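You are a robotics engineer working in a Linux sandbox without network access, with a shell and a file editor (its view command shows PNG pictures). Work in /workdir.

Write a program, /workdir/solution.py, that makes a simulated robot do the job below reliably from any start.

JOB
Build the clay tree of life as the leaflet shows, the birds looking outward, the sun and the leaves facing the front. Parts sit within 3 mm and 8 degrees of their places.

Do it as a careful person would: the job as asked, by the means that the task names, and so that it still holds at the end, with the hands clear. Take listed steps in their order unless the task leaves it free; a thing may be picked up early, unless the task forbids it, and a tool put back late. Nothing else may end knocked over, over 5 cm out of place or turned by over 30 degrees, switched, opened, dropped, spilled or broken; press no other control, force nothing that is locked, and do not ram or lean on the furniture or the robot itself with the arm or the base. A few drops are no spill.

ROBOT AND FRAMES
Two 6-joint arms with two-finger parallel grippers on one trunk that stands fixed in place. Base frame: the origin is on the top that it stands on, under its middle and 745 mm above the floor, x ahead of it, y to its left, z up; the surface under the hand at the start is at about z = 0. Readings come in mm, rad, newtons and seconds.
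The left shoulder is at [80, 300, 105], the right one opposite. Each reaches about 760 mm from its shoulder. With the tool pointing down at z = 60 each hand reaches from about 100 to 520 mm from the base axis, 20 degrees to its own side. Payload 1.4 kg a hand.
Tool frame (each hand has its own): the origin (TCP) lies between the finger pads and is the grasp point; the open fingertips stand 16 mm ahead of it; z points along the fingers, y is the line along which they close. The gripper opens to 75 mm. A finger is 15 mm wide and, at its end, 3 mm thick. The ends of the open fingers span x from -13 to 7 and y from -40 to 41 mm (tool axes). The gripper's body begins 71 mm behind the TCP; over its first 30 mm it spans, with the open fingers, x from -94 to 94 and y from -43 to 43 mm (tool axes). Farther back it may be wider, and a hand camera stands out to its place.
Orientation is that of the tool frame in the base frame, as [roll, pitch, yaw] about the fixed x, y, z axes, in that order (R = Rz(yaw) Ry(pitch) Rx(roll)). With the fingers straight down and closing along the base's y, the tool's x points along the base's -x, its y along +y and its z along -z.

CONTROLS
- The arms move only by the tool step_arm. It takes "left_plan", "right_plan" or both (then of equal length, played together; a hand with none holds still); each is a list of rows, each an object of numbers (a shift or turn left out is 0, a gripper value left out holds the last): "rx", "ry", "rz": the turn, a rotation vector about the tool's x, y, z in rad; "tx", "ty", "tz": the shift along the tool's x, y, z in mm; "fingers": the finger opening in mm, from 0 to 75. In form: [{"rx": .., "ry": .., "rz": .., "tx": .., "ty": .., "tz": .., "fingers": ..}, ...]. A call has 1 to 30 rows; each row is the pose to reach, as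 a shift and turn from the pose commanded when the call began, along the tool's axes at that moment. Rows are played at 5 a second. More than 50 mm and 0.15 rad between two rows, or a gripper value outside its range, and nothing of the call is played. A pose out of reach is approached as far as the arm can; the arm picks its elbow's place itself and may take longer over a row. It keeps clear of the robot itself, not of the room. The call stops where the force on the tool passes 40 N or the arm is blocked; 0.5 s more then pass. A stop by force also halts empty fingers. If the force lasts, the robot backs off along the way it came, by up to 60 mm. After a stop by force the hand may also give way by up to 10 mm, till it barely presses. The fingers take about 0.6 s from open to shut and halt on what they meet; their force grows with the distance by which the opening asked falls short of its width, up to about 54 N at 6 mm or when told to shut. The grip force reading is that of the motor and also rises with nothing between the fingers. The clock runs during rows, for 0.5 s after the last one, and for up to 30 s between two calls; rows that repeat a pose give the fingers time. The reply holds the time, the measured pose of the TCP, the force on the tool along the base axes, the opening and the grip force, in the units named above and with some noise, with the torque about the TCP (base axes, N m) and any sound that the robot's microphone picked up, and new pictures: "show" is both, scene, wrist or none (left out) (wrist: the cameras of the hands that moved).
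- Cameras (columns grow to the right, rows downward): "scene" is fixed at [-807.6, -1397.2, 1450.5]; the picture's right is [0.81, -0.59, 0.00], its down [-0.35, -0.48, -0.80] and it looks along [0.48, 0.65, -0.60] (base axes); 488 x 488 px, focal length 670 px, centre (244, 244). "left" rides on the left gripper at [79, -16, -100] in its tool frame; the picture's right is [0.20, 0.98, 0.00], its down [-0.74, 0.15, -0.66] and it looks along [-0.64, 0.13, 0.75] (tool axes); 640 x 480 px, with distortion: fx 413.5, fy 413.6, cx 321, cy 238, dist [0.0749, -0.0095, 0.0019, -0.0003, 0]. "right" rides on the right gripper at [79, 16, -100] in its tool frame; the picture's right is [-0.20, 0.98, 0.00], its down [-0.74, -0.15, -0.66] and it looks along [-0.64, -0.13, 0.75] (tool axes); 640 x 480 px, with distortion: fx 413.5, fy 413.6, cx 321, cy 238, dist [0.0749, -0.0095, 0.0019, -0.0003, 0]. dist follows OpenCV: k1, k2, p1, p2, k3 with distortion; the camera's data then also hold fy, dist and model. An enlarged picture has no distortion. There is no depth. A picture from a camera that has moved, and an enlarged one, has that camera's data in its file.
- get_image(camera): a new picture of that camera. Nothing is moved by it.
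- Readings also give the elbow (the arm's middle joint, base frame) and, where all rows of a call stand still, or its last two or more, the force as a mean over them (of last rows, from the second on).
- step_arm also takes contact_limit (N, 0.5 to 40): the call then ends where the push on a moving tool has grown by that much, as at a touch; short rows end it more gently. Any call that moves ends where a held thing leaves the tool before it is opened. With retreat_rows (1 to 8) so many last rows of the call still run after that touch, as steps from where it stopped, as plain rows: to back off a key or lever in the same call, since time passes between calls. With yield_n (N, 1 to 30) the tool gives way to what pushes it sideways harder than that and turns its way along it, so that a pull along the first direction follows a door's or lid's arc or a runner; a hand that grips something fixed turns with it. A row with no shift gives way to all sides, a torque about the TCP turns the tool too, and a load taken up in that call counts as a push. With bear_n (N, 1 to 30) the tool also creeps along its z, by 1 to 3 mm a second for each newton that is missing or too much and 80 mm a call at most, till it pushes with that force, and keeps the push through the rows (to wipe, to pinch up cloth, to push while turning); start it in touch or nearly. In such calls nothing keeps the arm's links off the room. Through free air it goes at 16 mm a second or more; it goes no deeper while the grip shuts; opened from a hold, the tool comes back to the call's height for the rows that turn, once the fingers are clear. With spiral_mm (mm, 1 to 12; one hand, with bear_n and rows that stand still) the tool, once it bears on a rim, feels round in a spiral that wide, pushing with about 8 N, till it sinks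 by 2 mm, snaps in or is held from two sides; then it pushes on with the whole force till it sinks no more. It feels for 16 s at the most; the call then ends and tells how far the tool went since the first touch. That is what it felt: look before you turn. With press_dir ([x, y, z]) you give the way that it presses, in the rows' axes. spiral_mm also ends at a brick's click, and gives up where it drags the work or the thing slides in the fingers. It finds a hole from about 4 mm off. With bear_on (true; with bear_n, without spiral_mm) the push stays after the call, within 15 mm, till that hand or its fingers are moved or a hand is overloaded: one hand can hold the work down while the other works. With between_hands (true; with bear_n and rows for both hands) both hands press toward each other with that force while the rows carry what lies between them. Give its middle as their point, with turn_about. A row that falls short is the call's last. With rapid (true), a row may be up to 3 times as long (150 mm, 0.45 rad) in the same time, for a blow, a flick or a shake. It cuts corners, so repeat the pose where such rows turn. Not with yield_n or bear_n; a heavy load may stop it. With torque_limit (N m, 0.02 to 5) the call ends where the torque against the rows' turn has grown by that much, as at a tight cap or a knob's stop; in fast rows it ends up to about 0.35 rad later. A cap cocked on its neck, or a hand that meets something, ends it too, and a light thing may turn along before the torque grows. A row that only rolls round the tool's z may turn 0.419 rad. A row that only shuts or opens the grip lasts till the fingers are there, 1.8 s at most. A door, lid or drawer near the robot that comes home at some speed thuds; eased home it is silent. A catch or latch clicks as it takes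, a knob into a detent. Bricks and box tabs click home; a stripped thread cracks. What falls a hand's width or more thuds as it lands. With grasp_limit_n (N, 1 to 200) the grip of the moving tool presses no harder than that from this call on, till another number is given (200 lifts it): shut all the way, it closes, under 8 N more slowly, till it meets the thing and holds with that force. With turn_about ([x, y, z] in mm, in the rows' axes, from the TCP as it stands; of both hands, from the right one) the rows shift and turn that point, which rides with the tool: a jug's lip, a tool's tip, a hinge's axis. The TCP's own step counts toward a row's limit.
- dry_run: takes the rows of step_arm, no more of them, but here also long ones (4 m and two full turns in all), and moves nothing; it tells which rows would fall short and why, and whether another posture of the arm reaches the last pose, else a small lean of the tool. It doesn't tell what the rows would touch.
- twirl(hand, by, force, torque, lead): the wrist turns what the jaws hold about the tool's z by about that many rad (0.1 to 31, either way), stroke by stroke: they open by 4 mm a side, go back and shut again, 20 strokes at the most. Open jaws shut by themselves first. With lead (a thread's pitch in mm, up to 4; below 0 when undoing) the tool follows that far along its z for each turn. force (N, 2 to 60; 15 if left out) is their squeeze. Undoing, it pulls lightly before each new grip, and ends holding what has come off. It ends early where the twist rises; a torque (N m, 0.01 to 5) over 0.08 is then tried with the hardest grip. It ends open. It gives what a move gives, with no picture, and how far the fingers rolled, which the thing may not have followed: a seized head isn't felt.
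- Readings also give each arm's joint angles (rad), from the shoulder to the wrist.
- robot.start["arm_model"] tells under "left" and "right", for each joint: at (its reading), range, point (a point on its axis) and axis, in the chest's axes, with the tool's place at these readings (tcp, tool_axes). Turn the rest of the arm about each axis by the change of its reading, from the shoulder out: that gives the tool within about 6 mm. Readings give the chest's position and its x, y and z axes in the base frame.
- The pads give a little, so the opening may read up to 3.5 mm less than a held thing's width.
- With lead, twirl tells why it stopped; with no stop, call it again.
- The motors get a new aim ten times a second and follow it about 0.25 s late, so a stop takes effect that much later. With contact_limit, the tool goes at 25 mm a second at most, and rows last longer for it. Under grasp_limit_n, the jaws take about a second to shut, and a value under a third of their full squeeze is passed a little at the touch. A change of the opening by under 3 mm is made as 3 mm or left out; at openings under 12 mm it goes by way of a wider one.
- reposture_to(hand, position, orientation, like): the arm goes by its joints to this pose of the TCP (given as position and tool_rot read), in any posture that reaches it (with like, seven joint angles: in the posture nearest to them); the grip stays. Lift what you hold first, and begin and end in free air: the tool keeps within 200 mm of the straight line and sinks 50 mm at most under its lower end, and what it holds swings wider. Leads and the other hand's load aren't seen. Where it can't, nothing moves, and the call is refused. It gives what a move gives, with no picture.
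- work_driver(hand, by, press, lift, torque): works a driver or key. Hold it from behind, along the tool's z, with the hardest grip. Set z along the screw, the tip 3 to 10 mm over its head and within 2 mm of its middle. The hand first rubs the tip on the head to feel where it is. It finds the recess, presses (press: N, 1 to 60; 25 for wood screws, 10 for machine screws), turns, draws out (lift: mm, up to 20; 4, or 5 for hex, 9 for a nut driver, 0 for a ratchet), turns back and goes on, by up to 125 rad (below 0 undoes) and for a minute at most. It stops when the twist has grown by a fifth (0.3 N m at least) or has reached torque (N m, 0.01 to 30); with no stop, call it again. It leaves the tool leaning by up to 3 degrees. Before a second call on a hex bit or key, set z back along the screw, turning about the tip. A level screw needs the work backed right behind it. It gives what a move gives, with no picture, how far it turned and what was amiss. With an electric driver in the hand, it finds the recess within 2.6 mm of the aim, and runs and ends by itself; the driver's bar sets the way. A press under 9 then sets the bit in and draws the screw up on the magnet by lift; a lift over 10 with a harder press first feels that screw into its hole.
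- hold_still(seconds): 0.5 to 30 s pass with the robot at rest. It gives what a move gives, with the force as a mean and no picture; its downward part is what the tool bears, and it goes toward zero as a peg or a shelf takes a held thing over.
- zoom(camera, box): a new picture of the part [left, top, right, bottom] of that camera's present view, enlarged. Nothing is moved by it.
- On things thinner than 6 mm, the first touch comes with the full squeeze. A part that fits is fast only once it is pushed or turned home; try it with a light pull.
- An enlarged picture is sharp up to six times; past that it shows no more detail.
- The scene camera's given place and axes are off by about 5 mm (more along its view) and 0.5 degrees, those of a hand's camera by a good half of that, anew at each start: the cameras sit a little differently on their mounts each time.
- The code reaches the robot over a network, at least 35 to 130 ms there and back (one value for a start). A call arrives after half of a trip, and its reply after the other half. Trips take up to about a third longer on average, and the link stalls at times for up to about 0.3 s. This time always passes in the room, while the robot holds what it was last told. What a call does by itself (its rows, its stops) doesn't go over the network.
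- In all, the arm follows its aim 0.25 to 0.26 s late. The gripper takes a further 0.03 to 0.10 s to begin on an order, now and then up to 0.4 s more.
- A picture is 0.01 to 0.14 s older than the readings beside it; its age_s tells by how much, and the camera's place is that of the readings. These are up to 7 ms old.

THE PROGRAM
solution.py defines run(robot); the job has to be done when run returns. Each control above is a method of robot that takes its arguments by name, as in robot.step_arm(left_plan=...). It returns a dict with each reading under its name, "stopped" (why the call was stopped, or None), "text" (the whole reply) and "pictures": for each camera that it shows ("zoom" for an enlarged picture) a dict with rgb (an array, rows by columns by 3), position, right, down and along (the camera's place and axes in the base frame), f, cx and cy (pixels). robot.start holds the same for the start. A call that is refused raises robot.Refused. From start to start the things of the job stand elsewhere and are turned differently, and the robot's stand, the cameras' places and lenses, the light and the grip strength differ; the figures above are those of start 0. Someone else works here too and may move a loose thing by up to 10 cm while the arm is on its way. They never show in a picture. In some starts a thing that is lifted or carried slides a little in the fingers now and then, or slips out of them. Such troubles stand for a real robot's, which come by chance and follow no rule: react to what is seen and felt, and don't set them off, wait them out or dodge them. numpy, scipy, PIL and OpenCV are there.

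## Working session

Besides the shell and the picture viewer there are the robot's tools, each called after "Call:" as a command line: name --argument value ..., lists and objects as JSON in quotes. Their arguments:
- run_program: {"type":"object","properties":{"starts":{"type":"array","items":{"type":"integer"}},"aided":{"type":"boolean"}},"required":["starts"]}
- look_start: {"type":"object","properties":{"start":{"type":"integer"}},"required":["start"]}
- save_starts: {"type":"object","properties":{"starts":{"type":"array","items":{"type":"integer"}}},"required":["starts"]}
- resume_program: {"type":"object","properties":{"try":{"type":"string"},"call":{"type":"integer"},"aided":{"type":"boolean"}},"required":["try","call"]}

Start 0 reads:
clock: 0.0
left_position: [397.6, 294.2, 112.7]
left_tool_rot: [-3.129, -0.009, -3.135]
left_force: [-0.1, -0.9, 0.0]
left_wrist_torque: [-0.01, -0.02, 0.02]
left_finger_gap: 74.9
left_grip_force: 0.0
left_joint angles: [0.009, 0.436, 0.0, 1.342, 1.372, 1.559, 0.017]
left_elbow: [192.0, 299.0, 344.0]
right_position: [397.7, -294.6, 121.3]
right_tool_rot: [3.129, -0.021, 3.134]
right_force: [0.7, 0.3, -0.6]
right_wrist_torque: [0.01, -0.03, -0.03]
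right_finger_gap: 74.9
right_grip_force: 0.0
right_joint angles: [0.009, 0.452, 0.0, 1.286, 1.424, 1.559, 0.014]
right_elbow: [195.0, -299.0, 342.0]
chest position: [-0.1, -0.1, 105.0]
chest axes: [[1.0, 0.0, 0.0], [0.0, 1.0, 0.0], [0.0, 0.0, 1.0]]
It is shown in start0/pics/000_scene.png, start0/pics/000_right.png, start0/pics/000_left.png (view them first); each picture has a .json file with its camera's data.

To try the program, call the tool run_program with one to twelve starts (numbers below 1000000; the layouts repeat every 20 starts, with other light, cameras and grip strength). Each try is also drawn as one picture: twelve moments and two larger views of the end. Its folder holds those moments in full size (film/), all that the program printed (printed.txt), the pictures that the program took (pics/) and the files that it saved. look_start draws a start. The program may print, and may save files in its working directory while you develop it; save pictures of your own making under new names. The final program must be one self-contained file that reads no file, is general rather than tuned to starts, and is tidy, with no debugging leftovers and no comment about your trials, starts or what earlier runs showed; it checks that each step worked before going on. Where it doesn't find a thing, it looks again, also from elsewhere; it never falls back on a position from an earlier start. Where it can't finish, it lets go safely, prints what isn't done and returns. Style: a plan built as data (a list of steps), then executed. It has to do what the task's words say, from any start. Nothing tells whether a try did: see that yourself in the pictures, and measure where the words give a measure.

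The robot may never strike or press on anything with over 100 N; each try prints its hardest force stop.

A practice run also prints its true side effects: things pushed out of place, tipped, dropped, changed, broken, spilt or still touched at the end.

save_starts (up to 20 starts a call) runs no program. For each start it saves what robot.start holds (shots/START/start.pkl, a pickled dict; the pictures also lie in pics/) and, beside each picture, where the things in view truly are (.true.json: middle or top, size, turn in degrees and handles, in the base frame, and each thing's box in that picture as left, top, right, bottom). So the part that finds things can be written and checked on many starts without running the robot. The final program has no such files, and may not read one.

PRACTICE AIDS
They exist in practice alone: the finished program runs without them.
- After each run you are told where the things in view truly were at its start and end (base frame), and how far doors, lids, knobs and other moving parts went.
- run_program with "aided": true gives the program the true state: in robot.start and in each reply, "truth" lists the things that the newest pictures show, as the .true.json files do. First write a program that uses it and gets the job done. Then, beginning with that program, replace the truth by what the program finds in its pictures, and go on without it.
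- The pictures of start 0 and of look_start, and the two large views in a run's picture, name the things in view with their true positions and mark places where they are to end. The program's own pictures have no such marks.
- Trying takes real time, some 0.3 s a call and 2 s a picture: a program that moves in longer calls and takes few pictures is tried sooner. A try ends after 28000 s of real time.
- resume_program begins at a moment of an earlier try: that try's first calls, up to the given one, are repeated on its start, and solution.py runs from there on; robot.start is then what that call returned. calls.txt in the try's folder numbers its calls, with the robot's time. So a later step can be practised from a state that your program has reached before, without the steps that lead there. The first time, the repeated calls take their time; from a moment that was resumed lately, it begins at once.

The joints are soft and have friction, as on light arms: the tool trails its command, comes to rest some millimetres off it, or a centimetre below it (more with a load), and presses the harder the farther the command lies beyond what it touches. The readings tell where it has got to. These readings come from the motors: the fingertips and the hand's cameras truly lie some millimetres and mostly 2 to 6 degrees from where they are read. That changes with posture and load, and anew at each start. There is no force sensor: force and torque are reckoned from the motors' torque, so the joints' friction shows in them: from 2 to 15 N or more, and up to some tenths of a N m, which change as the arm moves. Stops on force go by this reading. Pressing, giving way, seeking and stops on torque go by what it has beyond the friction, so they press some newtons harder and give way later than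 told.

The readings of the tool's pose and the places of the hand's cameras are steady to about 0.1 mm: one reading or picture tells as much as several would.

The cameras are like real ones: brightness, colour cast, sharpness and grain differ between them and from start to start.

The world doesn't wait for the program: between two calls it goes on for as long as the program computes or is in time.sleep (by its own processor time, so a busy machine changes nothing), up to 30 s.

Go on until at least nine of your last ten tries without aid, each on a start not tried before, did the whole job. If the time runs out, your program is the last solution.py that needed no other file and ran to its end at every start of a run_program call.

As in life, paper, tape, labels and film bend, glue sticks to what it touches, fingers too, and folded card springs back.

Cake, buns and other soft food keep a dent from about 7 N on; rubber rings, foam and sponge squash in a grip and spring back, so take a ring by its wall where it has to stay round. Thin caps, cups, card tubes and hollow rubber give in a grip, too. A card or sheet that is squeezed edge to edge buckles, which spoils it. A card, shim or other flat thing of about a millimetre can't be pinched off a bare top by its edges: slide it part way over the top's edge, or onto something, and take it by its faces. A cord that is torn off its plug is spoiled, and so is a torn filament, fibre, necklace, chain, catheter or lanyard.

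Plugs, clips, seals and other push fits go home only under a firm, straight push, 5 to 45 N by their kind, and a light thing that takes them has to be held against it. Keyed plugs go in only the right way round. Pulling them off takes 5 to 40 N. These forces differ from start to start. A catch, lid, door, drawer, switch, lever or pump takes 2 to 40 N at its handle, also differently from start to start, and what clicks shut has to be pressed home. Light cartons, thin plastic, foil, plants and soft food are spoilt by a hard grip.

```bash
cd /workdir; ls -laR . | head -50; for f in start0/pics/*.json; do echo $f; cat $f; echo; done; nproc; free -g; python3 -c "import cv2, scipy, numpy; print(cv2.__version__, scipy.__version__, numpy.__version__)"; pip list 2>/dev/null
```

```text
.:
total 16
drwxr-xr-x  4 agent agent 4096 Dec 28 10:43 .
drwxr-xr-x 22 root  root  4096 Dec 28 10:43 ..
drwxr-xr-x  2 agent agent 4096 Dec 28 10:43 pics
drwxr-xr-x  3 agent agent 4096 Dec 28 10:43 start0

./pics:
total 8
drwxr-xr-x 2 agent agent 4096 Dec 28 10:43 .
drwxr-xr-x 4 agent agent 4096 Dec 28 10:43 ..

./start0:
total 12
drwxr-xr-x 3 agent agent 4096 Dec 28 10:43 .
drwxr-xr-x 4 agent agent 4096 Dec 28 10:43 ..
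drwxr-xr-x 2 agent agent 4096 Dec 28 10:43 pics

./start0/pics:
total 1084
drwxr-xr-x 2 agent agent   4096 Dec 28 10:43 .
drwxr-xr-x 3 agent agent   4096 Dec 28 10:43 ..
-rw-r--r-- 1 agent agent    275 Jan  1  1970 000_left.json
-rw-r--r-- 1 agent agent 316622 Jan  1  1970 000_left.png
-rw-r--r-- 1 agent agent    276 Jan  1  1970 000_right.json
-rw-r--r-- 1 agent agent 305438 Jan  1  1970 000_right.png
-rw-r--r-- 1 agent agent    197 Jan  1  1970 000_scene.json
-rw-r--r-- 1 agent agent 461857 Jan  1  1970 000_scene.png
start0/pics/000_left.json
{"position": [319.5, 278.5, 213.3], "right": [-0.2106, 0.9775, -0.0084], "down": [0.7441, 0.1658, 0.6471], "along": [0.6339, 0.1301, -0.7624], "f": 413.5, "cx": 321.0, "cy": 238.0, "fy": 413.6, "dist": [0.0749, -0.0095, 0.0019, -0.0003, 0], "model": "radial", "age_s": 0.047}
start0/pics/000_right.json
{"position": [320.6, -278.4, 222.8], "right": [0.2096, 0.9778, 0.0086], "down": [0.7521, -0.1668, 0.6375], "along": [0.6248, -0.1272, -0.7704], "f": 413.5, "cx": 321.0, "cy": 238.0, "fy": 413.6, "dist": [0.0749, -0.0095, 0.0019, -0.0003, 0], "model": "radial", "age_s": 0.046}
start0/pics/000_scene.json
{"position": [-807.6, -1397.2, 1450.5], "right": [0.8051, -0.5931, 0.0], "down": [-0.3543, -0.481, -0.802], "along": [0.4757, 0.6457, -0.5974], "f": 670.4, "cx": 244.0, "cy": 244.0, "age_s": 0.035}
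2
               total        used        free      shared  buff/cache   available
Mem:               3           0           3           0           0           3
Swap:              0           0           0
4.12.0 1.16.1 2.3.5
```

View /workdir/start0/pics/000_scene.png

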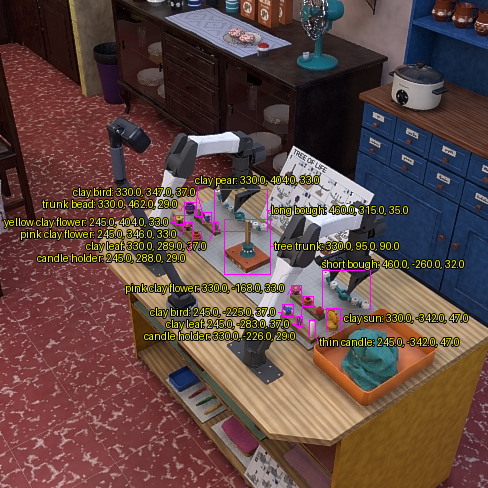

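View /workdir/start0/pics/000_right.png

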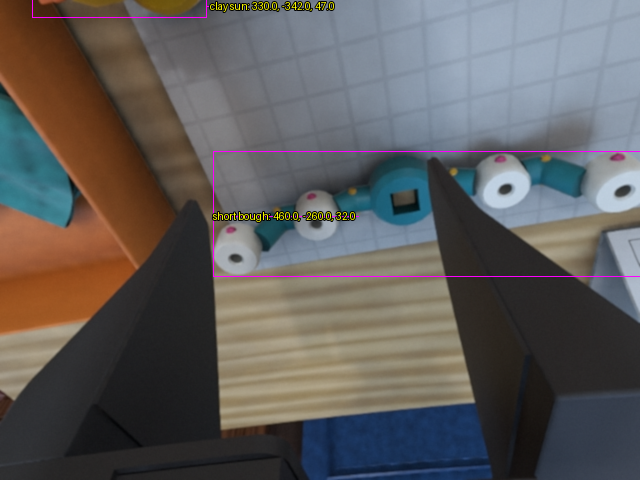

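View /workdir/start0/pics/000_left.png

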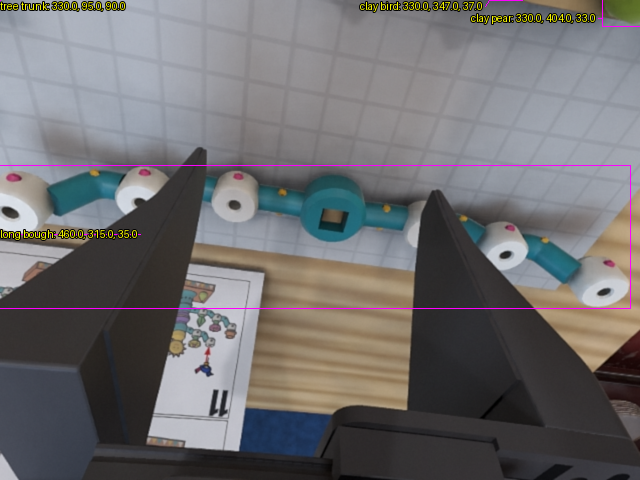

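Call:
save_starts --starts '[0,1,2,3,4,5,6,7,8,9,10,11,12,13,14,15,16,17,18,19]'

```text
shots/0: start.pkl, pics/000_scene.true.json, pics/000_right.true.json, pics/000_left.true.json
shots/1: start.pkl, pics/000_scene.true.json, pics/000_right.true.json, pics/000_left.true.json
shots/2: start.pkl, pics/000_scene.true.json, pics/000_right.true.json, pics/000_left.true.json
shots/3: start.pkl, pics/000_scene.true.json, pics/000_right.true.json, pics/000_left.true.json
shots/4: start.pkl, pics/000_scene.true.json, pics/000_right.true.json, pics/000_left.true.json
shots/5: start.pkl, pics/000_scene.true.json, pics/000_right.true.json, pics/000_left.true.json
shots/6: start.pkl, pics/000_scene.true.json, pics/000_right.true.json, pics/000_left.true.json
shots/7: start.pkl, pics/000_scene.true.json, pics/000_right.true.json, pics/000_left.true.json
shots/8: start.pkl, pics/000_scene.true.json, pics/000_right.true.json, pics/000_left.true.json
shots/9: start.pkl, pics/000_scene.true.json, pics/000_right.true.json, pics/000_left.true.json
shots/10: start.pkl, pics/000_scene.true.json, pics/000_right.true.json, pics/000_left.true.json
shots/11: start.pkl, pics/000_scene.true.json, pics/000_right.true.json, pics/000_left.true.json
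shots/12: start.pkl, pics/000_scene.true.json, pics/000_right.true.json, pics/000_left.true.json
shots/13: start.pkl, pics/000_scene.true.json, pics/000_right.true.json, pics/000_left.true.json
shots/14: start.pkl, pics/000_scene.true.json, pics/000_right.true.json, pics/000_left.true.json
shots/15: start.pkl, pics/000_scene.true.json, pics/000_right.true.json, pics/000_left.true.json
shots/16: start.pkl, pics/000_scene.true.json, pics/000_right.true.json, pics/000_left.true.json
shots/17: start.pkl, pics/000_scene.true.json, pics/000_right.true.json, pics/000_left.true.json
shots/18: start.pkl, pics/000_scene.true.json, pics/000_right.true.json, pics/000_left.true.json
shots/19: start.pkl, pics/000_scene.true.json, pics/000_right.true.json, pics/000_left.true.json
```

Call:
look_start --start 1

```text
clock: 0.0
left_position: [398.3, 294.0, 111.1]
left_tool_rot: [-3.129, -0.007, -3.135]
left_force: [0.4, 0.2, 0.4]
left_wrist_torque: [0.01, 0.02, 0.0]
left_finger_gap: 75.0
left_grip_force: 0.0
left_joint angles: [0.01, 0.438, 0.0, 1.346, 1.365, 1.559, 0.017]
left_elbow: [191.7, 299.0, 344.0]
right_position: [399.2, -293.5, 121.7]
right_tool_rot: [3.128, -0.017, 3.137]
right_force: [-0.3, 0.3, -1.4]
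right_wrist_torque: [0.02, 0.01, -0.01]
right_finger_gap: 75.0
right_grip_force: 0.0
right_joint angles: [0.01, 0.454, 0.0, 1.283, 1.421, 1.557, 0.016]
right_elbow: [196.0, -298.9, 342.0]
chest position: [0.1, -0.2, 105.2]
chest axes: [[1.0, 0.0, 0.0], [0.0, 1.0, 0.0], [0.0, 0.0, 1.0]]
pictures: runs/002_start1/pics/000_scene.png, runs/002_start1/pics/000_right.png, runs/002_start1/pics/000_left.png
```

```bash
cd /workdir; cat shots/0/pics/000_scene.true.json; echo; cat shots/0/pics/000_right.true.json; echo; python3 -c "
import pickle
d=pickle.load(open('shots/0/start.pkl','rb'))
for k,v in d.items():
    if k=='pictures':
        for c,p in v.items(): print(c,{a:(b if a!='rgb' else b.shape) for a,b in p.items()})
    else: print(k,repr(v))
"; ls -R shots/0 runs
```

```text
{"time_s": 0.0, "things": [{"name": "tree trunk", "centre": [330.0, 95.0, 90.0], "size": [130.0, 105.0, 162.0], "yaw": -90.0, "tilt": 0, "foot_top_z": [9.0, 171.0], "box": [224, 219, 270, 274]}, {"name": "long bough", "centre": [460.0, 315.0, 35.0], "size": [321.0, 37.0, 52.0], "yaw": -90.0, "tilt": 0, "foot_top_z": [9.0, 61.0], "box": [214, 189, 267, 231]}, {"name": "trunk bead", "centre": [330.0, 462.0, 29.0], "size": [38.0, 38.0, 40.0], "yaw": -90.0, "tilt": 0, "foot_top_z": [9.0, 49.0], "box": [184, 202, 196, 215]}, {"name": "short bough", "centre": [460.0, -260.0, 32.0], "size": [213.0, 37.0, 46.0], "yaw": -90.0, "tilt": 0, "foot_top_z": [9.0, 55.0], "box": [322, 270, 370, 309]}, {"name": "clay sun", "centre": [330.0, -342.0, 47.0], "size": [58.0, 37.0, 76.0], "yaw": -90.0, "tilt": 0, "foot_top_z": [9.0, 85.0], "box": [326, 308, 340, 331]}, {"name": "clay leaf", "centre": [330.0, 289.0, 37.0], "size": [22.0, 14.0, 52.0], "yaw": -90.0, "tilt": 0, "foot_top_z": [11.0, 63.0], "box": [213, 222, 218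, 231]}, {"name": "pink clay flower", "centre": [245.0, 346.0, 33.0], "size": [32.0, 32.0, 43.0], "yaw": -90.0, "tilt": 0, "foot_top_z": [11.0, 54.0], "box": [183, 222, 192, 231]}, {"name": "candle holder", "centre": [245.0, 288.0, 29.0], "size": [34.0, 34.0, 36.0], "yaw": -90.0, "tilt": 0, "foot_top_z": [11.0, 47.0], "box": [192, 231, 201, 239]}, {"name": "yellow clay flower", "centre": [245.0, 404.0, 33.0], "size": [32.0, 32.0, 43.0], "yaw": -90.0, "tilt": 0, "foot_top_z": [11.0, 54.0], "box": [175, 215, 184, 224]}, {"name": "clay bird", "centre": [330.0, 347.0, 37.0], "size": [54.0, 21.0, 52.0], "yaw": -90.0, "tilt": 0, "foot_top_z": [11.0, 63.0], "box": [202, 212, 211, 223]}, {"name": "clay leaf", "centre": [245.0, -283.0, 37.0], "size": [22.0, 14.0, 52.0], "yaw": -90.0, "tilt": 0, "foot_top_z": [11.0, 63.0], "box": [296, 316, 302, 326]}, {"name": "pink clay flower", "centre": [330.0, -168.0, 33.0], "size": [32.0, 32.0, 43.0], "yaw": -90.0, "tilt": 0, "foot_top_z": [11.0, 54.0], "box": [291, 285, 301, 295]}, {"name": "candle holder", "centre": [330.0, -226.0, 29.0], "size": [34.0, 34.0, 36.0], "yaw": -90.0, "tilt": 0, "foot_top_z": [11.0, 47.0], "box": [302, 296, 313, 306]}, {"name": "clay bird", "centre": [245.0, -225.0, 37.0], "size": [54.0, 21.0, 52.0], "yaw": -90.0, "tilt": 0, "foot_top_z": [11.0, 63.0], "box": [282, 304, 293, 316]}, {"name": "thin candle", "centre": [245.0, -342.0, 47.0], "size": [14.0, 14.0, 76.0], "yaw": -90.0, "tilt": 0, "foot_top_z": [9.0, 85.0], "box": [309, 320, 315, 337]}, {"name": "clay pear", "centre": [330.0, 404.0, 33.0], "size": [24.0, 24.0, 44.0], "yaw": -90.0, "tilt": 0, "foot_top_z": [11.0, 55.0], "box": [195, 209, 201, 216]}]}
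{"time_s": 0.0, "things": [{"name": "tree trunk", "centre": [330.0, 95.0, 90.0], "size": [130.0, 105.0, 162.0], "yaw": -90.0, "tilt": 0, "foot_top_z": [9.0, 171.0]}, {"name": "long bough", "centre": [460.0, 315.0, 35.0], "size": [321.0, 37.0, 52.0], "yaw": -90.0, "tilt": 0, "foot_top_z": [9.0, 61.0]}, {"name": "trunk bead", "centre": [330.0, 462.0, 29.0], "size": [38.0, 38.0, 40.0], "yaw": -90.0, "tilt": 0, "foot_top_z": [9.0, 49.0]}, {"name": "short bough", "centre": [460.0, -260.0, 32.0], "size": [213.0, 37.0, 46.0], "yaw": -90.0, "tilt": 0, "foot_top_z": [9.0, 55.0], "box": [213, 151, 652, 276]}, {"name": "clay sun", "centre": [330.0, -342.0, 47.0], "size": [58.0, 37.0, 76.0], "yaw": -90.0, "tilt": 0, "foot_top_z": [9.0, 85.0], "box": [32, -11, 206, 17]}, {"name": "clay leaf", "centre": [330.0, 289.0, 37.0], "size": [22.0, 14.0, 52.0], "yaw": -90.0, "tilt": 0, "foot_top_z": [11.0, 63.0]}, {"name": "pink clay flower", "centre": [245.0, 346.0, 33.0], "size": [32.0, 32.0, 43.0], "yaw": -90.0, "tilt": 0, "foot_top_z": [11.0, 54.0]}, {"name": "candle holder", "centre": [245.0, 288.0, 29.0], "size": [34.0, 34.0, 36.0], "yaw": -90.0, "tilt": 0, "foot_top_z": [11.0, 47.0]}, {"name": "yellow clay flower", "centre": [245.0, 404.0, 33.0], "size": [32.0, 32.0, 43.0], "yaw": -90.0, "tilt": 0, "foot_top_z": [11.0, 54.0]}, {"name": "clay bird", "centre": [330.0, 347.0, 37.0], "size": [54.0, 21.0, 52.0], "yaw": -90.0, "tilt": 0, "foot_top_z": [11.0, 63.0]}, {"name": "clay leaf", "centre": [245.0, -283.0, 37.0], "size": [22.0, 14.0, 52.0], "yaw": -90.0, "tilt": 0, "foot_top_z": [11.0, 63.0]}, {"name": "pink clay flower", "centre": [330.0, -168.0, 33.0], "size": [32.0, 32.0, 43.0], "yaw": -90.0, "tilt": 0, "foot_top_z": [11.0, 54.0]}, {"name": "candle holder", "centre": [330.0, -226.0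, 29.0], "size": [34.0, 34.0, 36.0], "yaw": -90.0, "tilt": 0, "foot_top_z": [11.0, 47.0]}, {"name": "clay bird", "centre": [245.0, -225.0, 37.0], "size": [54.0, 21.0, 52.0], "yaw": -90.0, "tilt": 0, "foot_top_z": [11.0, 63.0]}, {"name": "thin candle", "centre": [245.0, -342.0, 47.0], "size": [14.0, 14.0, 76.0], "yaw": -90.0, "tilt": 0, "foot_top_z": [9.0, 85.0]}, {"name": "clay pear", "centre": [330.0, 404.0, 33.0], "size": [24.0, 24.0, 44.0], "yaw": -90.0, "tilt": 0, "foot_top_z": [11.0, 55.0]}]}
stopped None
text 'clock: 0.0\nleft_position: [397.6, 294.2, 112.7]\nleft_tool_rot: [-3.129, -0.009, -3.135]\nleft_force: [-0.1, -0.9, 0.0]\nleft_wrist_torque: [-0.01, -0.02, 0.02]\nleft_finger_gap: 74.9\nleft_grip_force: 0.0\nleft_joint angles: [0.009, 0.436, 0.0, 1.342, 1.372, 1.559, 0.017]\nleft_elbow: [192.0, 299.0, 344.0]\nright_position: [397.7, -294.6, 121.3]\nright_tool_rot: [3.129, -0.021, 3.134]\nright_force: [0.7, 0.3, -0.6]\nright_wrist_torque: [0.01, -0.03, -0.03]\nright_finger_gap: 74.9\nright_grip_force: 0.0\nright_joint angles: [0.009, 0.452, 0.0, 1.286, 1.424, 1.559, 0.014]\nright_elbow: [195.0, -299.0, 342.0]\nchest position: [-0.1, -0.1, 105.0]\nchest axes: [[1.0, 0.0, 0.0], [0.0, 1.0, 0.0], [0.0, 0.0, 1.0]]'
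clock 0.0
left_position [397.6, 294.2, 112.7]
left_tool_rot [-3.129, -0.009, -3.135]
left_force [-0.1, -0.9, 0.0]
left_wrist_torque [-0.01, -0.02, 0.02]
left_finger_gap 74.9
left_grip_force 0.0
left_joint angles [0.009, 0.436, 0.0, 1.342, 1.372, 1.559, 0.017]
left_elbow [192.0, 299.0, 344.0]
right_position [397.7, -294.6, 121.3]
right_tool_rot [3.129, -0.021, 3.134]
right_force [0.7, 0.3, -0.6]
right_wrist_torque [0.01, -0.03, -0.03]
right_finger_gap 74.9
right_grip_force 0.0
right_joint angles [0.009, 0.452, 0.0, 1.286, 1.424, 1.559, 0.014]
right_elbow [195.0, -299.0, 342.0]
chest position [-0.1, -0.1, 105.0]
chest axes [[1.0, 0.0, 0.0], [0.0, 1.0, 0.0], [0.0, 0.0, 1.0]]
scene {'position': array([ -807.6, -1397.2,  1450.5]), 'right': array([ 0.8051, -0.5931,  0.    ]), 'down': array([-0.3543, -0.481 , -0.802 ]), 'along': array([ 0.4757,  0.6457, -0.5974]), 'f': 670.4, 'cx': 244.0, 'cy': 244.0, 'age_s': 0.035, 'rgb': (488, 488, 3)}
right {'position': array([ 320.6, -278.4,  222.8]), 'right': array([0.2096, 0.9778, 0.0086]), 'down': array([ 0.7521, -0.1668,  0.6375]), 'along': array([ 0.6248, -0.1272, -0.7704]), 'f': 413.5, 'cx': 321.0, 'cy': 238.0, 'fy': 413.6, 'dist': array([ 0.0749, -0.0095,  0.0019, -0.0003,  0.    ]), 'model': 'radial', 'age_s': 0.046, 'rgb': (480, 640, 3)}
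left {'position': array([319.5, 278.5, 213.3]), 'right': array([-0.2106,  0.9775, -0.0084]), 'down': array([0.7441, 0.1658, 0.6471]), 'along': array([ 0.6339,  0.1301, -0.7624]), 'f': 413.5, 'cx': 321.0, 'cy': 238.0, 'fy': 413.6, 'dist': array([ 0.0749, -0.0095,  0.0019, -0.0003,  0.    ]), 'model': 'radial', 'age_s': 0.047, 'rgb': (480, 640, 3)}
arm_model {'left': {'at': [0.00908, 0.43686, 0.0, 1.34129, 1.37235, 1.55823, 0.01676], 'range': [[-2.58309, 3.01942], [-1.53589, 2.05949], [0.0, 0.0], [0.03491, 3.05433], [-1.53589, 1.53589], [0.03491, 3.10669], [-2.05949, 2.05949]], 'point': [[60.0, 300.0, -40.9], [80.0, 299.8, 0.0], [80.0, 299.8, 0.0], [191.7, 298.8, 239.2], [443.8, 296.5, 247.5], [482.6, 296.2, 173.2], [442.8, 296.1, 138.2]], 'axis': [[0.0, 0.0, -1.0], [0.009, 1.0, 0.0], [0.0, 0.0, 0.0], [0.009, 1.0, 0.0], [0.009, 1.0, 0.0], [0.9999, -0.009, -0.009], [0.0091, 0.0125, 0.9999]], 'slides': [False, False, False, False, False, False, False], 'tcp': [397.6, 294.1, 7.6], 'tool_axes': [[-0.9999, -0.0078, 0.0092], [-0.0079, 0.9999, -0.0124], [-0.0091, -0.0125, -0.9999]]}, 'right': {'at': [0.00838, 0.45256, 0.0, 1.28578, 1.42436, 1.55858, 0.01449], 'range': [[-2.58309, 3.01942], [-1.53589, 2.05949], [0.0, 0.0], [0.03491, 3.05433], [-1.53589, 1.53589], [0.03491, 3.10669], [-2.05949, 2.05949]], 'point': [[60.0, -300.0, -40.9], [80.0, -299.8, 0.0], [80.0, -299.8, 0.0], [195.4, -298.9, 237.5], [447.0, -296.8, 255.8], [484.9, -296.5, 180.9], [444.7, -296.4, 146.5]], 'axis': [[0.0, 0.0, 1.0], [-0.0083, 1.0, 0.0], [0.0, 0.0, 0.0], [-0.0083, 1.0, 0.0], [-0.0083, 1.0, 0.0], [-0.9997, -0.0083, 0.0212], [-0.0213, 0.012, -0.9997]], 'slides': [False, False, False, False, False, False, False], 'tcp': [397.9, -294.5, 16.5], 'tool_axes': [[-0.9998, 0.0062, 0.0214], [0.0064, 0.9999, 0.0119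], [-0.0213, 0.012, -0.9997]]}}
runs:
002_start1

runs/002_start1:
pics

runs/002_start1/pics:
000_left.json
000_left.png
000_right.json
000_right.png
000_scene.json
000_scene.png

shots/0:
pics
start.pkl

shots/0/pics:
000_left.json
000_left.png
000_left.true.json
000_right.json
000_right.png
000_right.true.json
000_scene.json
000_scene.png
000_scene.true.json
```

View /workdir/runs/002_start1/pics/000_scene.png

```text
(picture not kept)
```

```bash
cd /workdir; python3 -c "
import json,pickle
for s in range(20):
    t=json.load(open(f'shots/{s}/pics/000_scene.true.json'))['things']
    d=pickle.load(open(f'shots/{s}/start.pkl','rb'))
    print(s,d['left_position'],d['right_position'],d['chest position'],d['pictures']['scene']['position'],d['pictures']['scene']['f'],d['pictures']['left']['f'],d['pictures']['scene']['rgb'].shape,d['pictures']['left']['rgb'].shape)
    print('   ','; '.join(f\"{x['name']} {x['centre']} {x['yaw']}\" for x in t))
"
```

```text
0 [397.6, 294.2, 112.7] [397.7, -294.6, 121.3] [-0.1, -0.1, 105.0] [ -807.6 -1397.2  1450.5] 670.4 413.5 (488, 488, 3) (480, 640, 3)
    tree trunk [330.0, 95.0, 90.0] -90.0; long bough [460.0, 315.0, 35.0] -90.0; trunk bead [330.0, 462.0, 29.0] -90.0; short bough [460.0, -260.0, 32.0] -90.0; clay sun [330.0, -342.0, 47.0] -90.0; clay leaf [330.0, 289.0, 37.0] -90.0; pink clay flower [245.0, 346.0, 33.0] -90.0; candle holder [245.0, 288.0, 29.0] -90.0; yellow clay flower [245.0, 404.0, 33.0] -90.0; clay bird [330.0, 347.0, 37.0] -90.0; clay leaf [245.0, -283.0, 37.0] -90.0; pink clay flower [330.0, -168.0, 33.0] -90.0; candle holder [330.0, -226.0, 29.0] -90.0; clay bird [245.0, -225.0, 37.0] -90.0; thin candle [245.0, -342.0, 47.0] -90.0; clay pear [330.0, 404.0, 33.0] -90.0
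1 [398.3, 294.0, 111.1] [399.2, -293.5, 121.7] [0.1, -0.2, 105.2] [ -620.7 -1020.5  1166.3] 670.4 413.5 (488, 488, 3) (480, 640, 3)
    tree trunk [330.0, 95.0, 90.0] -90.0; long bough [460.0, 315.0, 35.0] -90.0; trunk bead [330.0, 462.0, 29.0] -90.0; short bough [460.0, -260.0, 32.0] -90.0; clay sun [330.0, -342.0, 47.0] -90.0; clay leaf [330.0, 289.0, 37.0] -90.0; pink clay flower [245.0, 346.0, 33.0] -90.0; candle holder [245.0, 288.0, 29.0] -90.0; yellow clay flower [245.0, 404.0, 33.0] -90.0; clay bird [330.0, 347.0, 37.0] -90.0; clay leaf [245.0, -283.0, 37.0] -90.0; candle holder [330.0, -226.0, 29.0] -90.0; clay bird [245.0, -225.0, 37.0] -90.0; thin candle [245.0, -342.0, 47.0] -90.0; clay pear [330.0, 404.0, 33.0] -90.0; clay apple [330.0, -284.0, 31.0] -90.0
2 [397.0, 293.3, 112.4] [398.6, -293.5, 121.0] [0.1, -0.1, 105.0] [-210.4 -632.4 1194.4] 670.4 413.5 (488, 488, 3) (480, 640, 3)
    tree trunk [330.0, 95.0, 90.0] -90.0; long bough [460.0, 315.0, 35.0] -90.0; trunk bead [330.0, 462.0, 29.0] -90.0; short bough [460.0, -260.0, 32.0] -90.0; clay sun [330.0, -342.0, 47.0] -90.0; clay leaf [330.0, 289.0, 37.0] -90.0; pink clay flower [245.0, 346.0, 33.0] -90.0; candle holder [245.0, 288.0, 29.0] -90.0; yellow clay flower [245.0, 404.0, 33.0] -90.0; clay bird [330.0, 347.0, 37.0] -90.0; thin candle [245.0, 462.0, 47.0] -90.0; clay leaf [245.0, -283.0, 37.0] -90.0; yellow clay flower [245.0, -168.0, 33.0] -90.0; thin candle [245.0, -342.0, 47.0] -90.0; clay pear [330.0, 404.0, 33.0] -90.0; clay apple [330.0, -284.0, 31.0] -90.0
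3 [398.7, 293.8, 113.3] [398.3, -293.9, 121.5] [-0.1, 0.1, 105.0] [-387.2 -987.  1367.6] 670.4 413.5 (488, 488, 3) (480, 640, 3)
    tree trunk [330.0, 95.0, 90.0] -90.0; long bough [460.0, 315.0, 35.0] -90.0; trunk bead [330.0, 462.0, 29.0] -90.0; short bough [460.0, -260.0, 32.0] -90.0; clay sun [330.0, -342.0, 47.0] -90.0; clay leaf [330.0, 289.0, 37.0] -90.0; pink clay flower [245.0, 346.0, 33.0] -90.0; candle holder [245.0, 288.0, 29.0] -90.0; yellow clay flower [245.0, 404.0, 33.0] -90.0; clay bird [330.0, 347.0, 37.0] -90.0; thin candle [245.0, 462.0, 47.0] -90.0; clay leaf [245.0, -283.0, 37.0] -90.0; candle holder [330.0, -226.0, 29.0] -90.0; clay bird [245.0, -225.0, 37.0] -90.0; thin candle [245.0, -342.0, 47.0] -90.0; clay pear [330.0, 404.0, 33.0] -90.0
4 [398.5, 293.2, 113.3] [398.9, -293.3, 121.8] [-0.3, 0.0, 105.1] [  -1.  -476.3  938.6] 499.9 413.5 (488, 488, 3) (480, 640, 3)
    tree trunk [330.0, 95.0, 90.0] -90.0; long bough [460.0, 315.0, 35.0] -90.0; trunk bead [330.0, 462.0, 29.0] -90.0; short bough [460.0, -260.0, 32.0] -90.0; clay sun [330.0, -342.0, 47.0] -90.0; clay leaf [330.0, 289.0, 37.0] -90.0; pink clay flower [245.0, 346.0, 33.0] -90.0; candle holder [245.0, 288.0, 29.0] -90.0; yellow clay flower [245.0, 404.0, 33.0] -90.0; clay bird [330.0, 347.0, 37.0] -90.0; thin candle [245.0, 462.0, 47.0] -90.0; clay leaf [245.0, -283.0, 37.0] -90.0; yellow clay flower [245.0, -168.0, 33.0] -90.0; thin candle [245.0, -342.0, 47.0] -90.0; clay pear [330.0, 404.0, 33.0] -90.0; clay apple [330.0, -284.0, 31.0] -90.0
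5 [397.2, 294.1, 112.8] [399.3, -293.7, 121.3] [0.1, -0.1, 105.0] [ -406.9 -1026.8  1321.1] 670.4 413.5 (488, 488, 3) (480, 640, 3)
    tree trunk [330.0, 95.0, 90.0] -90.0; long bough [460.0, 315.0, 35.0] -90.0; trunk bead [330.0, 462.0, 29.0] -90.0; short bough [460.0, -260.0, 32.0] -90.0; clay sun [330.0, -342.0, 47.0] -90.0; clay leaf [330.0, 289.0, 37.0] -90.0; pink clay flower [245.0, 346.0, 33.0] -90.0; candle holder [245.0, 288.0, 29.0] -90.0; yellow clay flower [245.0, 404.0, 33.0] -90.0; clay bird [330.0, 347.0, 37.0] -90.0; thin candle [245.0, 462.0, 47.0] -90.0; clay leaf [245.0, -283.0, 37.0] -90.0; pink clay flower [330.0, -168.0, 33.0] -90.0; candle holder [330.0, -226.0, 29.0] -90.0; clay bird [245.0, -225.0, 37.0] -90.0; thin candle [245.0, -342.0, 47.0] -90.0
6 [397.6, 293.1, 112.6] [398.4, -293.0, 121.2] [-0.0, 0.1, 105.2] [-399.5 -753.5 1534.7] 670.4 413.5 (488, 488, 3) (480, 640, 3)Traceback (most recent call last):
  File "<string>", line 7, in <module>
    print('   ','; '.join(f"{x['name']} {x['centre']} {x['yaw']}" for x in t))
                ~~~~~~~~~^^^^^^^^^^^^^^^^^^^^^^^^^^^^^^^^^^^^^^^^^^^^^^^^^^^^
  File "<string>", line 7, in <genexpr>
    print('   ','; '.join(f"{x['name']} {x['centre']} {x['yaw']}" for x in t))
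                                                       ~^^^^^^^
KeyError: 'yaw'
```

```bash
cd /workdir; python3 -c "
import json,pickle,collections
C=collections.defaultdict(list)
for s in range(20):
    t=json.load(open(f'shots/{s}/pics/000_scene.true.json'))['things']
    d=pickle.load(open(f'shots/{s}/start.pkl','rb'))
    print(s,d['pictures']['scene']['position'],d['pictures']['scene']['f'],d['pictures']['left']['f'],d['pictures']['left']['cx'],d['pictures']['left']['cy'],d['pictures']['left']['dist'],len(t))
    for x in t: C[(x['name'],str(x.get('centre')),x.get('yaw'),str(x.get('size')))].append(s)
for k,v in sorted(C.items(),key=str): print(k,v)
t=json.load(open(f'shots/6/pics/000_scene.true.json'))['things']
print([x for x in t if 'yaw' not in x])
"
```

```text
0 [ -807.6 -1397.2  1450.5] 670.4 413.5 321.0 238.0 [ 0.0749 -0.0095  0.0019 -0.0003  0.    ] 16
1 [ -620.7 -1020.5  1166.3] 670.4 413.5 321.0 238.0 [ 0.0749 -0.0095  0.0019 -0.0003  0.    ] 16
2 [-210.4 -632.4 1194.4] 670.4 413.5 321.0 238.0 [ 0.0749 -0.0095  0.0019 -0.0003  0.    ] 16
3 [-387.2 -987.  1367.6] 670.4 413.5 321.0 238.0 [ 0.0749 -0.0095  0.0019 -0.0003  0.    ] 16
4 [  -1.  -476.3  938.6] 499.9 413.5 321.0 238.0 [ 0.0749 -0.0095  0.0019 -0.0003  0.    ] 16
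5 [ -406.9 -1026.8  1321.1] 670.4 413.5 321.0 238.0 [ 0.0749 -0.0095  0.0019 -0.0003  0.    ] 16
6 [-399.5 -753.5 1534.7] 670.4 413.5 321.0 238.0 [ 0.0749 -0.0095  0.0019 -0.0003  0.    ] 16
7 [ -308.5 -1086.7  1313.6] 670.4 413.5 321.0 238.0 [ 0.0749 -0.0095  0.0019 -0.0003  0.    ] 16
8 [ -81.1 -850.5 1060.7] 670.4 413.5 321.0 238.0 [ 0.0749 -0.0095  0.0019 -0.0003  0.    ] 16
9 [ -54.3 -766.3 1149.9] 670.4 413.5 321.0 238.0 [ 0.0749 -0.0095  0.0019 -0.0003  0.    ] 16
10 [-315.6 -715.9 1068.8] 611.4 413.5 321.0 238.0 [ 0.0749 -0.0095  0.0019 -0.0003  0.    ] 16
11 [  84.2 -643.5  813.6] 567.0 413.5 321.0 238.0 [ 0.0749 -0.0095  0.0019 -0.0003  0.    ] 16
12 [ -397.  -1108.   1245.1] 670.4 413.5 321.0 238.0 [ 0.0749 -0.0095  0.0019 -0.0003  0.    ] 16
13 [ -93.6 -611.3 1255.3] 670.4 413.5 321.0 238.0 [ 0.0749 -0.0095  0.0019 -0.0003  0.    ] 16
14 [  64.6 -541.3  909. ] 554.4 413.5 321.0 238.0 [ 0.0749 -0.0095  0.0019 -0.0003  0.    ] 16
15 [ -427.4 -1050.1  1287.8] 670.4 413.5 321.0 238.0 [ 0.0749 -0.0095  0.0019 -0.0003  0.    ] 16
16 [-280.2  678.2  662. ] 438.7 413.5 321.0 238.0 [ 0.0749 -0.0095  0.0019 -0.0003  0.    ] 16
17 [-409.6 1145.3  387.7] 636.6 413.5 321.0 238.0 [ 0.0749 -0.0095  0.0019 -0.0003  0.    ] 16
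18 [-223.  -631.4 1188.7] 670.4 413.5 321.0 238.0 [ 0.0749 -0.0095  0.0019 -0.0003  0.    ] 16
19 [ -229.7 -1206.3  1222.5] 670.4 413.5 321.0 238.0 [ 0.0749 -0.0095  0.0019 -0.0003  0.    ] 16
('candle holder', '[245.0, 288.0, 29.0]', -90.0, '[34.0, 34.0, 36.0]') [0, 1, 2, 3, 4, 5, 6, 7, 8, 9, 10, 11, 12, 13, 14, 15, 16, 17, 18, 19]
('candle holder', '[330.0, -226.0, 29.0]', -90.0, '[34.0, 34.0, 36.0]') [0, 1, 3, 5, 7, 8, 9, 10, 11, 12, 14, 15, 16, 17, 19]
('clay apple', '[330.0, -284.0, 31.0]', -90.0, '[26.0, 26.0, 39.0]') [1, 2, 4, 6, 13, 14, 18]
('clay bird', '[245.0, -225.0, 37.0]', -90.0, '[54.0, 21.0, 52.0]') [0, 1, 3, 5, 7, 8, 9, 11, 12, 15, 16, 17, 19]
('clay bird', '[330.0, 347.0, 37.0]', -90.0, '[54.0, 21.0, 52.0]') [0, 1, 2, 3, 4, 5, 6, 7, 8, 9, 10, 11, 12, 13, 14, 15, 16, 17, 18, 19]
('clay leaf', '[245.0, -283.0, 37.0]', -90.0, '[22.0, 14.0, 52.0]') [0, 1, 2, 3, 4, 5, 6, 7, 8, 9, 10, 11, 12, 13, 14, 15, 16, 17, 18, 19]
('clay leaf', '[330.0, 289.0, 37.0]', -90.0, '[22.0, 14.0, 52.0]') [0, 1, 2, 3, 4, 5, 6, 7, 8, 9, 10, 11, 12, 13, 14, 15, 16, 17, 18, 19]
('clay pear', '[330.0, 404.0, 33.0]', -90.0, '[24.0, 24.0, 44.0]') [0, 1, 2, 3, 4, 6, 10, 13, 14, 18]
('clay sun', '[330.0, -342.0, 47.0]', -90.0, '[58.0, 37.0, 76.0]') [0, 1, 2, 3, 4, 5, 6, 7, 8, 9, 10, 11, 12, 13, 14, 15, 16, 17, 18, 19]
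('long bough', '[460.0, 315.0, 35.0]', -90.0, '[321.0, 37.0, 52.0]') [0, 1, 2, 3, 4, 5, 6, 7, 8, 9, 10, 11, 12, 13, 14, 15, 16, 17, 18, 19]
('pink clay flower', '[245.0, 346.0, 33.0]', -90.0, '[32.0, 32.0, 43.0]') [0, 1, 2, 3, 4, 5, 6, 7, 8, 9, 10, 11, 12, 13, 14, 15, 16, 17, 18, 19]
('pink clay flower', '[330.0, -168.0, 33.0]', -90.0, '[32.0, 32.0, 43.0]') [0, 5, 7, 8, 9, 11, 12, 13, 15, 16, 17, 19]
('short bough', '[460.0, -260.0, 32.0]', -90.0, '[213.0, 37.0, 46.0]') [0, 1, 2, 3, 4, 5, 6, 7, 8, 9, 10, 11, 12, 13, 14, 15, 16, 17, 18, 19]
('teal t-shirt', '[326.0, -512.0, 36.0]', None, 'None') [6]
('thin candle', '[245.0, -342.0, 47.0]', -90.0, '[14.0, 14.0, 76.0]') [0, 1, 2, 3, 4, 5, 6, 7, 9, 10, 11, 12, 13, 14, 15, 18]
('thin candle', '[245.0, 462.0, 47.0]', -90.0, '[14.0, 14.0, 76.0]') [2, 3, 4, 5, 7, 8, 9, 10, 11, 12, 13, 14, 15, 16, 17, 18, 19]
('tree trunk', '[330.0, 95.0, 90.0]', -90.0, '[130.0, 105.0, 162.0]') [0, 1, 2, 3, 4, 5, 6, 7, 8, 9, 10, 11, 12, 13, 14, 15, 16, 17, 18, 19]
('trunk bead', '[330.0, 462.0, 29.0]', -90.0, '[38.0, 38.0, 40.0]') [0, 1, 2, 3, 4, 5, 6, 7, 8, 9, 10, 11, 12, 13, 14, 15, 16, 17, 18, 19]
('yellow clay flower', '[245.0, -168.0, 33.0]', -90.0, '[32.0, 32.0, 43.0]') [2, 4, 6, 8, 10, 16, 17, 18, 19]
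('yellow clay flower', '[245.0, 404.0, 33.0]', -90.0, '[32.0, 32.0, 43.0]') [0, 1, 2, 3, 4, 5, 6, 7, 8, 9, 10, 11, 12, 13, 14, 15, 16, 17, 18, 19]
[{'name': 'teal t-shirt', 'centre': [326.0, -512.0, 36.0], 'corners': [[361.0, -412.0, 6.0], [227.0, -583.0, 8.0], [276.0, -613.0, 8.0], [444.0, -465.0, 12.0]], 'top_z': 115.0, 'own_corners': [[331.0, -591.0, 5.0], [322.0, -519.0, 5.0], [424.0, -463.0, 5.0], [249.0, -567.0, 5.0]], 'lies_open': 0.21, 'neck': [349.0, -428.0, 9.0], 'box': [355, 340, 426, 435]}]
```

```bash
mkdir -p /workdir/dev && cd /workdir && cat > solution.py <<'EOF'
import numpy as np
from PIL import Image
from scipy.spatial.transform import Rotation as Rot

def save(r, name):
    for c,p in r['pictures'].items():
        Image.fromarray(p['rgb']).save(f'{name}_{c}.png')

def pose(r,h):
    return np.array(r[h+'_position']), Rot.from_euler('xyz', r[h+'_tool_rot']).as_matrix()

def move(robot, r, h, p, R, show='none'):
    p0,R0=pose(r,h)
    d=R0.T@(np.array(p)-p0); rv=Rot.from_matrix(R0.T@R).as_rotvec()
    n=int(max(np.ceil(np.linalg.norm(d)/30),np.ceil(np.linalg.norm(rv)/0.12),1))
    rows=[dict(tx=d[0]*k/n,ty=d[1]*k/n,tz=d[2]*k/n,rx=rv[0]*k/n,ry=rv[1]*k/n,rz=rv[2]*k/n) for k in range(1,n+1)]
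    r=robot.step_arm(**{h+'_plan':rows},show=show)
    print(h,p,r[h+'_position'],r[h+'_tool_rot'],r['stopped'])
    return r
DOWN=np.diag([-1.,1,-1])
def run(robot):
    r=robot.start
    print(r.keys())
    for t in r.get('truth',[]): print(t)
    z=robot.zoom(camera='scene',box=[270,130,390,250])
    print(z['text'], {k:(v if k!='rgb' else v.shape) for k,v in z['pictures']['zoom'].items()})
    r=move(robot,r,'left',[380,290,260],DOWN,'wrist')
    r=move(robot,r,'right',[380,-290,260],DOWN,'wrist')
    R=Rot.from_euler('y',-25,degrees=True).as_matrix()@DOWN
    r=move(robot,r,'right',[420,-20,260],R,'both')
    print(r['text'])
    for box in ([0,0,320,240],[320,0,640,240],[0,240,320,480],[320,240,640,480]):
        z=robot.zoom(camera='right',box=box)
    r=move(robot,r,'right',[300,-260,200],DOWN,'wrist')
    r=move(robot,r,'right',[200,-260,160],DOWN,'wrist')
    r=move(robot,r,'left',[200,370,160],DOWN,'wrist')
    r=move(robot,r,'left',[250,100,220],DOWN,'both')
EOF
```

```text
(no output)
```

Call:
run_program --starts '[0]' --aided true

```text
start 0: the program ran to its end; ended at 10 s after 12 calls; force stops 0; side effects: none; picture: runs/003_start0/film.png
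truly, at the start (base frame, mm): tree trunk middle [330.0, 95.0, 90.0], turned -90.0 degrees; long bough middle [460.0, 315.0, 35.0], turned -90.0 degrees; trunk bead middle [330.0, 462.0, 29.0], turned -90.0 degrees; short bough middle [460.0, -260.0, 32.0], turned -90.0 degrees; clay sun middle [330.0, -342.0, 47.0], turned -90.0 degrees; clay leaf middle [330.0, 289.0, 37.0], turned -90.0 degrees; pink clay flower middle [245.0, 346.0, 33.0], turned -90.0 degrees; candle holder middle [245.0, 288.0, 29.0], turned -90.0 degrees; yellow clay flower middle [245.0, 404.0, 33.0], turned -90.0 degrees; clay bird middle [330.0, 347.0, 37.0], turned -90.0 degrees; clay leaf middle [245.0, -283.0, 37.0], turned -90.0 degrees; pink clay flower middle [330.0, -168.0, 33.0], turned -90.0 degrees; candle holder middle [330.0, -226.0, 29.0], turned -90.0 degrees; clay bird middle [245.0, -225.0, 37.0], turned -90.0 degrees; thin candle middle [245.0, -342.0, 47.0], turned -90.0 degrees; clay pear middle [330.0, 404.0, 33.0], turned -90.0 degrees
truly, at the end (base frame, mm): tree trunk middle [330.0, 95.0, 90.0], turned -90.0 degrees; long bough middle [460.0, 315.0, 35.0], turned -90.0 degrees; trunk bead middle [330.0, 462.0, 29.0], turned -90.0 degrees; short bough middle [460.0, -260.0, 32.0], turned -90.0 degrees; clay sun middle [330.0, -342.0, 47.0], turned -90.0 degrees; clay leaf middle [330.0, 289.0, 37.0], turned -90.0 degrees; pink clay flower middle [245.0, 346.0, 33.0], turned -90.0 degrees; candle holder middle [245.0, 288.0, 29.0], turned -90.0 degrees; yellow clay flower middle [245.0, 404.0, 33.0], turned -90.0 degrees; clay bird middle [330.0, 347.0, 37.0], turned -90.0 degrees; thin candle middle [245.0, 462.0, 47.0], turned -90.0 degrees; clay leaf middle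 [245.0, -283.0, 37.0], turned -90.0 degrees; pink clay flower middle [330.0, -168.0, 33.0], turned -90.0 degrees; candle holder middle [330.0, -226.0, 29.0], turned -90.0 degrees; yellow clay flower middle [245.0, -168.0, 33.0], turned -90.0 degrees; clay bird middle [245.0, -225.0, 37.0], turned -90.0 degrees
ize': [22.0, 14.0, 52.0], 'yaw': -90.0, 'tilt': 0, 'foot_top_z': [11.0, 63.0]}
{'name': 'pink clay flower', 'centre': [330.0, -168.0, 33.0], 'size': [32.0, 32.0, 43.0], 'yaw': -90.0, 'tilt': 0, 'foot_top_z': [11.0, 54.0]}
{'name': 'candle holder', 'centre': [330.0, -226.0, 29.0], 'size': [34.0, 34.0, 36.0], 'yaw': -90.0, 'tilt': 0, 'foot_top_z': [11.0, 47.0]}
{'name': 'clay bird', 'centre': [245.0, -225.0, 37.0], 'size': [54.0, 21.0, 52.0], 'yaw': -90.0, 'tilt': 0, 'foot_top_z': [11.0, 63.0]}
{'name': 'thin candle', 'centre': [245.0, -342.0, 47.0], 'size': [14.0, 14.0, 76.0], 'yaw': -90.0, 'tilt': 0, 'foot_top_z': [9.0, 85.0]}
{'name': 'clay pear', 'centre': [330.0, 404.0, 33.0], 'size': [24.0, 24.0, 44.0], 'yaw': -90.0, 'tilt': 0, 'foot_top_z': [11.0, 55.0]}
4.07 times; it has an f, cx and cy of its own {'position': array([ -807.6, -1397.2,  1450.5]), 'right': array([ 0.8051, -0.5931,  0.    ]), 'down': array([-0.3543, -0.481 , -0.802 ]), 'along': array([ 0.4757,  0.6457, -0.5974]), 'f': 2726.2, 'cx': -105.7, 'cy': 463.6, 'age_s': 0.018, 'rgb': (488, 488, 3)}
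left [380, 290, 260] [392.6, 292.7, 147.8] [-3.129, -0.014, -3.136] None
right [380, -290, 260] [393.9, -293.3, 145.0] [3.129, -0.026, 3.138] None
right [420, -20, 260] [403.0, -191.6, 178.5] [3.131, 0.124, -3.122] None
clock: 3.5
left_position: [392.6, 292.6, 148.1]
left_tool_rot: [-3.129, -0.014, -3.136]
left_force: [-1.5, 0.0, -2.8]
left_wrist_torque: [0.01, -0.04, -0.05]
left_finger_gap: 74.9
left_grip_force: 0.0
left_joint angles: [0.012, 0.435, 0.0, 1.204, 1.517, 1.559, 0.017]
left_elbow: [191.1, 298.1, 344.1]
right_position: [403.0, -191.6, 178.5]
right_tool_rot: [3.131, 0.124, -3.122]
right_force: [-0.4, -0.2, -2.5]
right_wrist_torque: [0.06, -0.03, 0.04]
right_finger_gap: 74.9
right_grip_force: 0.1
right_joint angles: [0.284, 0.44, 0.0, 1.052, 1.525, 1.593, 0.264]
right_elbow: [187.0, -263.0, 344.0]
right hand out of reach, approached as far as the arm can: row 4 (row 4: joint 4 at its end (1 is at the shoulder); short by 11.0 mm and 0.017 rad)
right joints allow a turn about the tool's z of: [1.745, -2.443]
chest position: [-0.1, -0.1, 105.0]
chest axes: [[1.0, 0.0, 0.0], [0.0, 1.0, 0.0], [0.0, 0.0, 1.0]]
right [300, -260, 200] [362.9, -217.8, 195.8] [3.138, 0.122, 3.122] None
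right [200, -260, 160] [201.5, -262.4, 162.8] [-3.136, 0.017, -3.138] None
left [200, 370, 160] [207.5, 368.4, 167.0] [3.136, 0.028, -3.117] None
left [250, 100, 220] [208.8, 343.3, 169.2] [-3.141, 0.016, 3.128] None
```

```bash
cd /workdir; ls -R runs/003_start0; cat runs/003_start0/calls.txt; head -c 1500 runs/003_start0/printed.txt
```

```text
runs/003_start0:
calls.txt
film
film.png
pics
printed.txt
solution.py

runs/003_start0/film:
00_0s.png
01_0s.png
02_4s.png
03_4s.png
04_4s.png
05_9s.png
06_9s.png
07_10s.png
08_10s.png
09_10s.png
10_10s.png
11_10s.png

runs/003_start0/pics:
000_left.json
000_left.png
000_right.json
000_right.png
000_scene.json
000_scene.png
001_zoom.json
001_zoom.png
002_left.json
002_left.png
003_right.json
003_right.png
004_right.json
004_right.png
004_scene.json
004_scene.png
005_zoom.json
005_zoom.png
006_zoom.json
006_zoom.png
007_zoom.json
007_zoom.png
008_zoom.json
008_zoom.png
009_right.json
009_right.png
010_right.json
010_right.png
011_left.json
011_left.png
013_left.json
013_left.png
013_scene.json
013_scene.png
1 0.1 s zoom
2 1.2 s step_arm
3 2.2 s step_arm
4 3.5 s step_arm
5 3.6 s zoom
6 3.6 s zoom
7 3.7 s zoom
8 3.7 s zoom
9 4.9 s step_arm
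10 6.7 s step_arm
11 8.6 s step_arm
12 9.6 s step_arm
dict_keys(['stopped', 'text', 'clock', 'left_position', 'left_tool_rot', 'left_force', 'left_wrist_torque', 'left_finger_gap', 'left_grip_force', 'left_joint angles', 'left_elbow', 'right_position', 'right_tool_rot', 'right_force', 'right_wrist_torque', 'right_finger_gap', 'right_grip_force', 'right_joint angles', 'right_elbow', 'chest position', 'chest axes', 'truth', 'pictures', 'arm_model'])
{'name': 'tree trunk', 'centre': [330.0, 95.0, 90.0], 'size': [130.0, 105.0, 162.0], 'yaw': -90.0, 'tilt': 0, 'foot_top_z': [9.0, 171.0]}
{'name': 'long bough', 'centre': [460.0, 315.0, 35.0], 'size': [321.0, 37.0, 52.0], 'yaw': -90.0, 'tilt': 0, 'foot_top_z': [9.0, 61.0]}
{'name': 'trunk bead', 'centre': [330.0, 462.0, 29.0], 'size': [38.0, 38.0, 40.0], 'yaw': -90.0, 'tilt': 0, 'foot_top_z': [9.0, 49.0]}
{'name': 'short bough', 'centre': [460.0, -260.0, 32.0], 'size': [213.0, 37.0, 46.0], 'yaw': -90.0, 'tilt': 0, 'foot_top_z': [9.0, 55.0]}
{'name': 'clay sun', 'centre': [330.0, -342.0, 47.0], 'size': [58.0, 37.0, 76.0], 'yaw': -90.0, 'tilt': 0, 'foot_top_z': [9.0, 85.0]}
{'name': 'clay leaf', 'centre': [330.0, 289.0, 37.0], 'size': [22.0, 14.0, 52.0], 'yaw': -90.0, 'tilt': 0, 'foot_top_z': [11.0, 63.0]}
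{'name': 'pink clay flower', 'centre': [245.0, 346.0, 33.0], 'size': [32.0, 32.0, 43.0], 'yaw': -90.0, 'tilt': 0, 'foot_top_z': [11.0, 54.0]}
{'name': 'candle holder', 'centre': [245.0, 288.0, 29.0], 'size': [34.0, 34.0, 36.0], 'yaw': -90.0, 'tilt': 0, 'foot_top_z': [11.0, 47.0]}
{'nam
```

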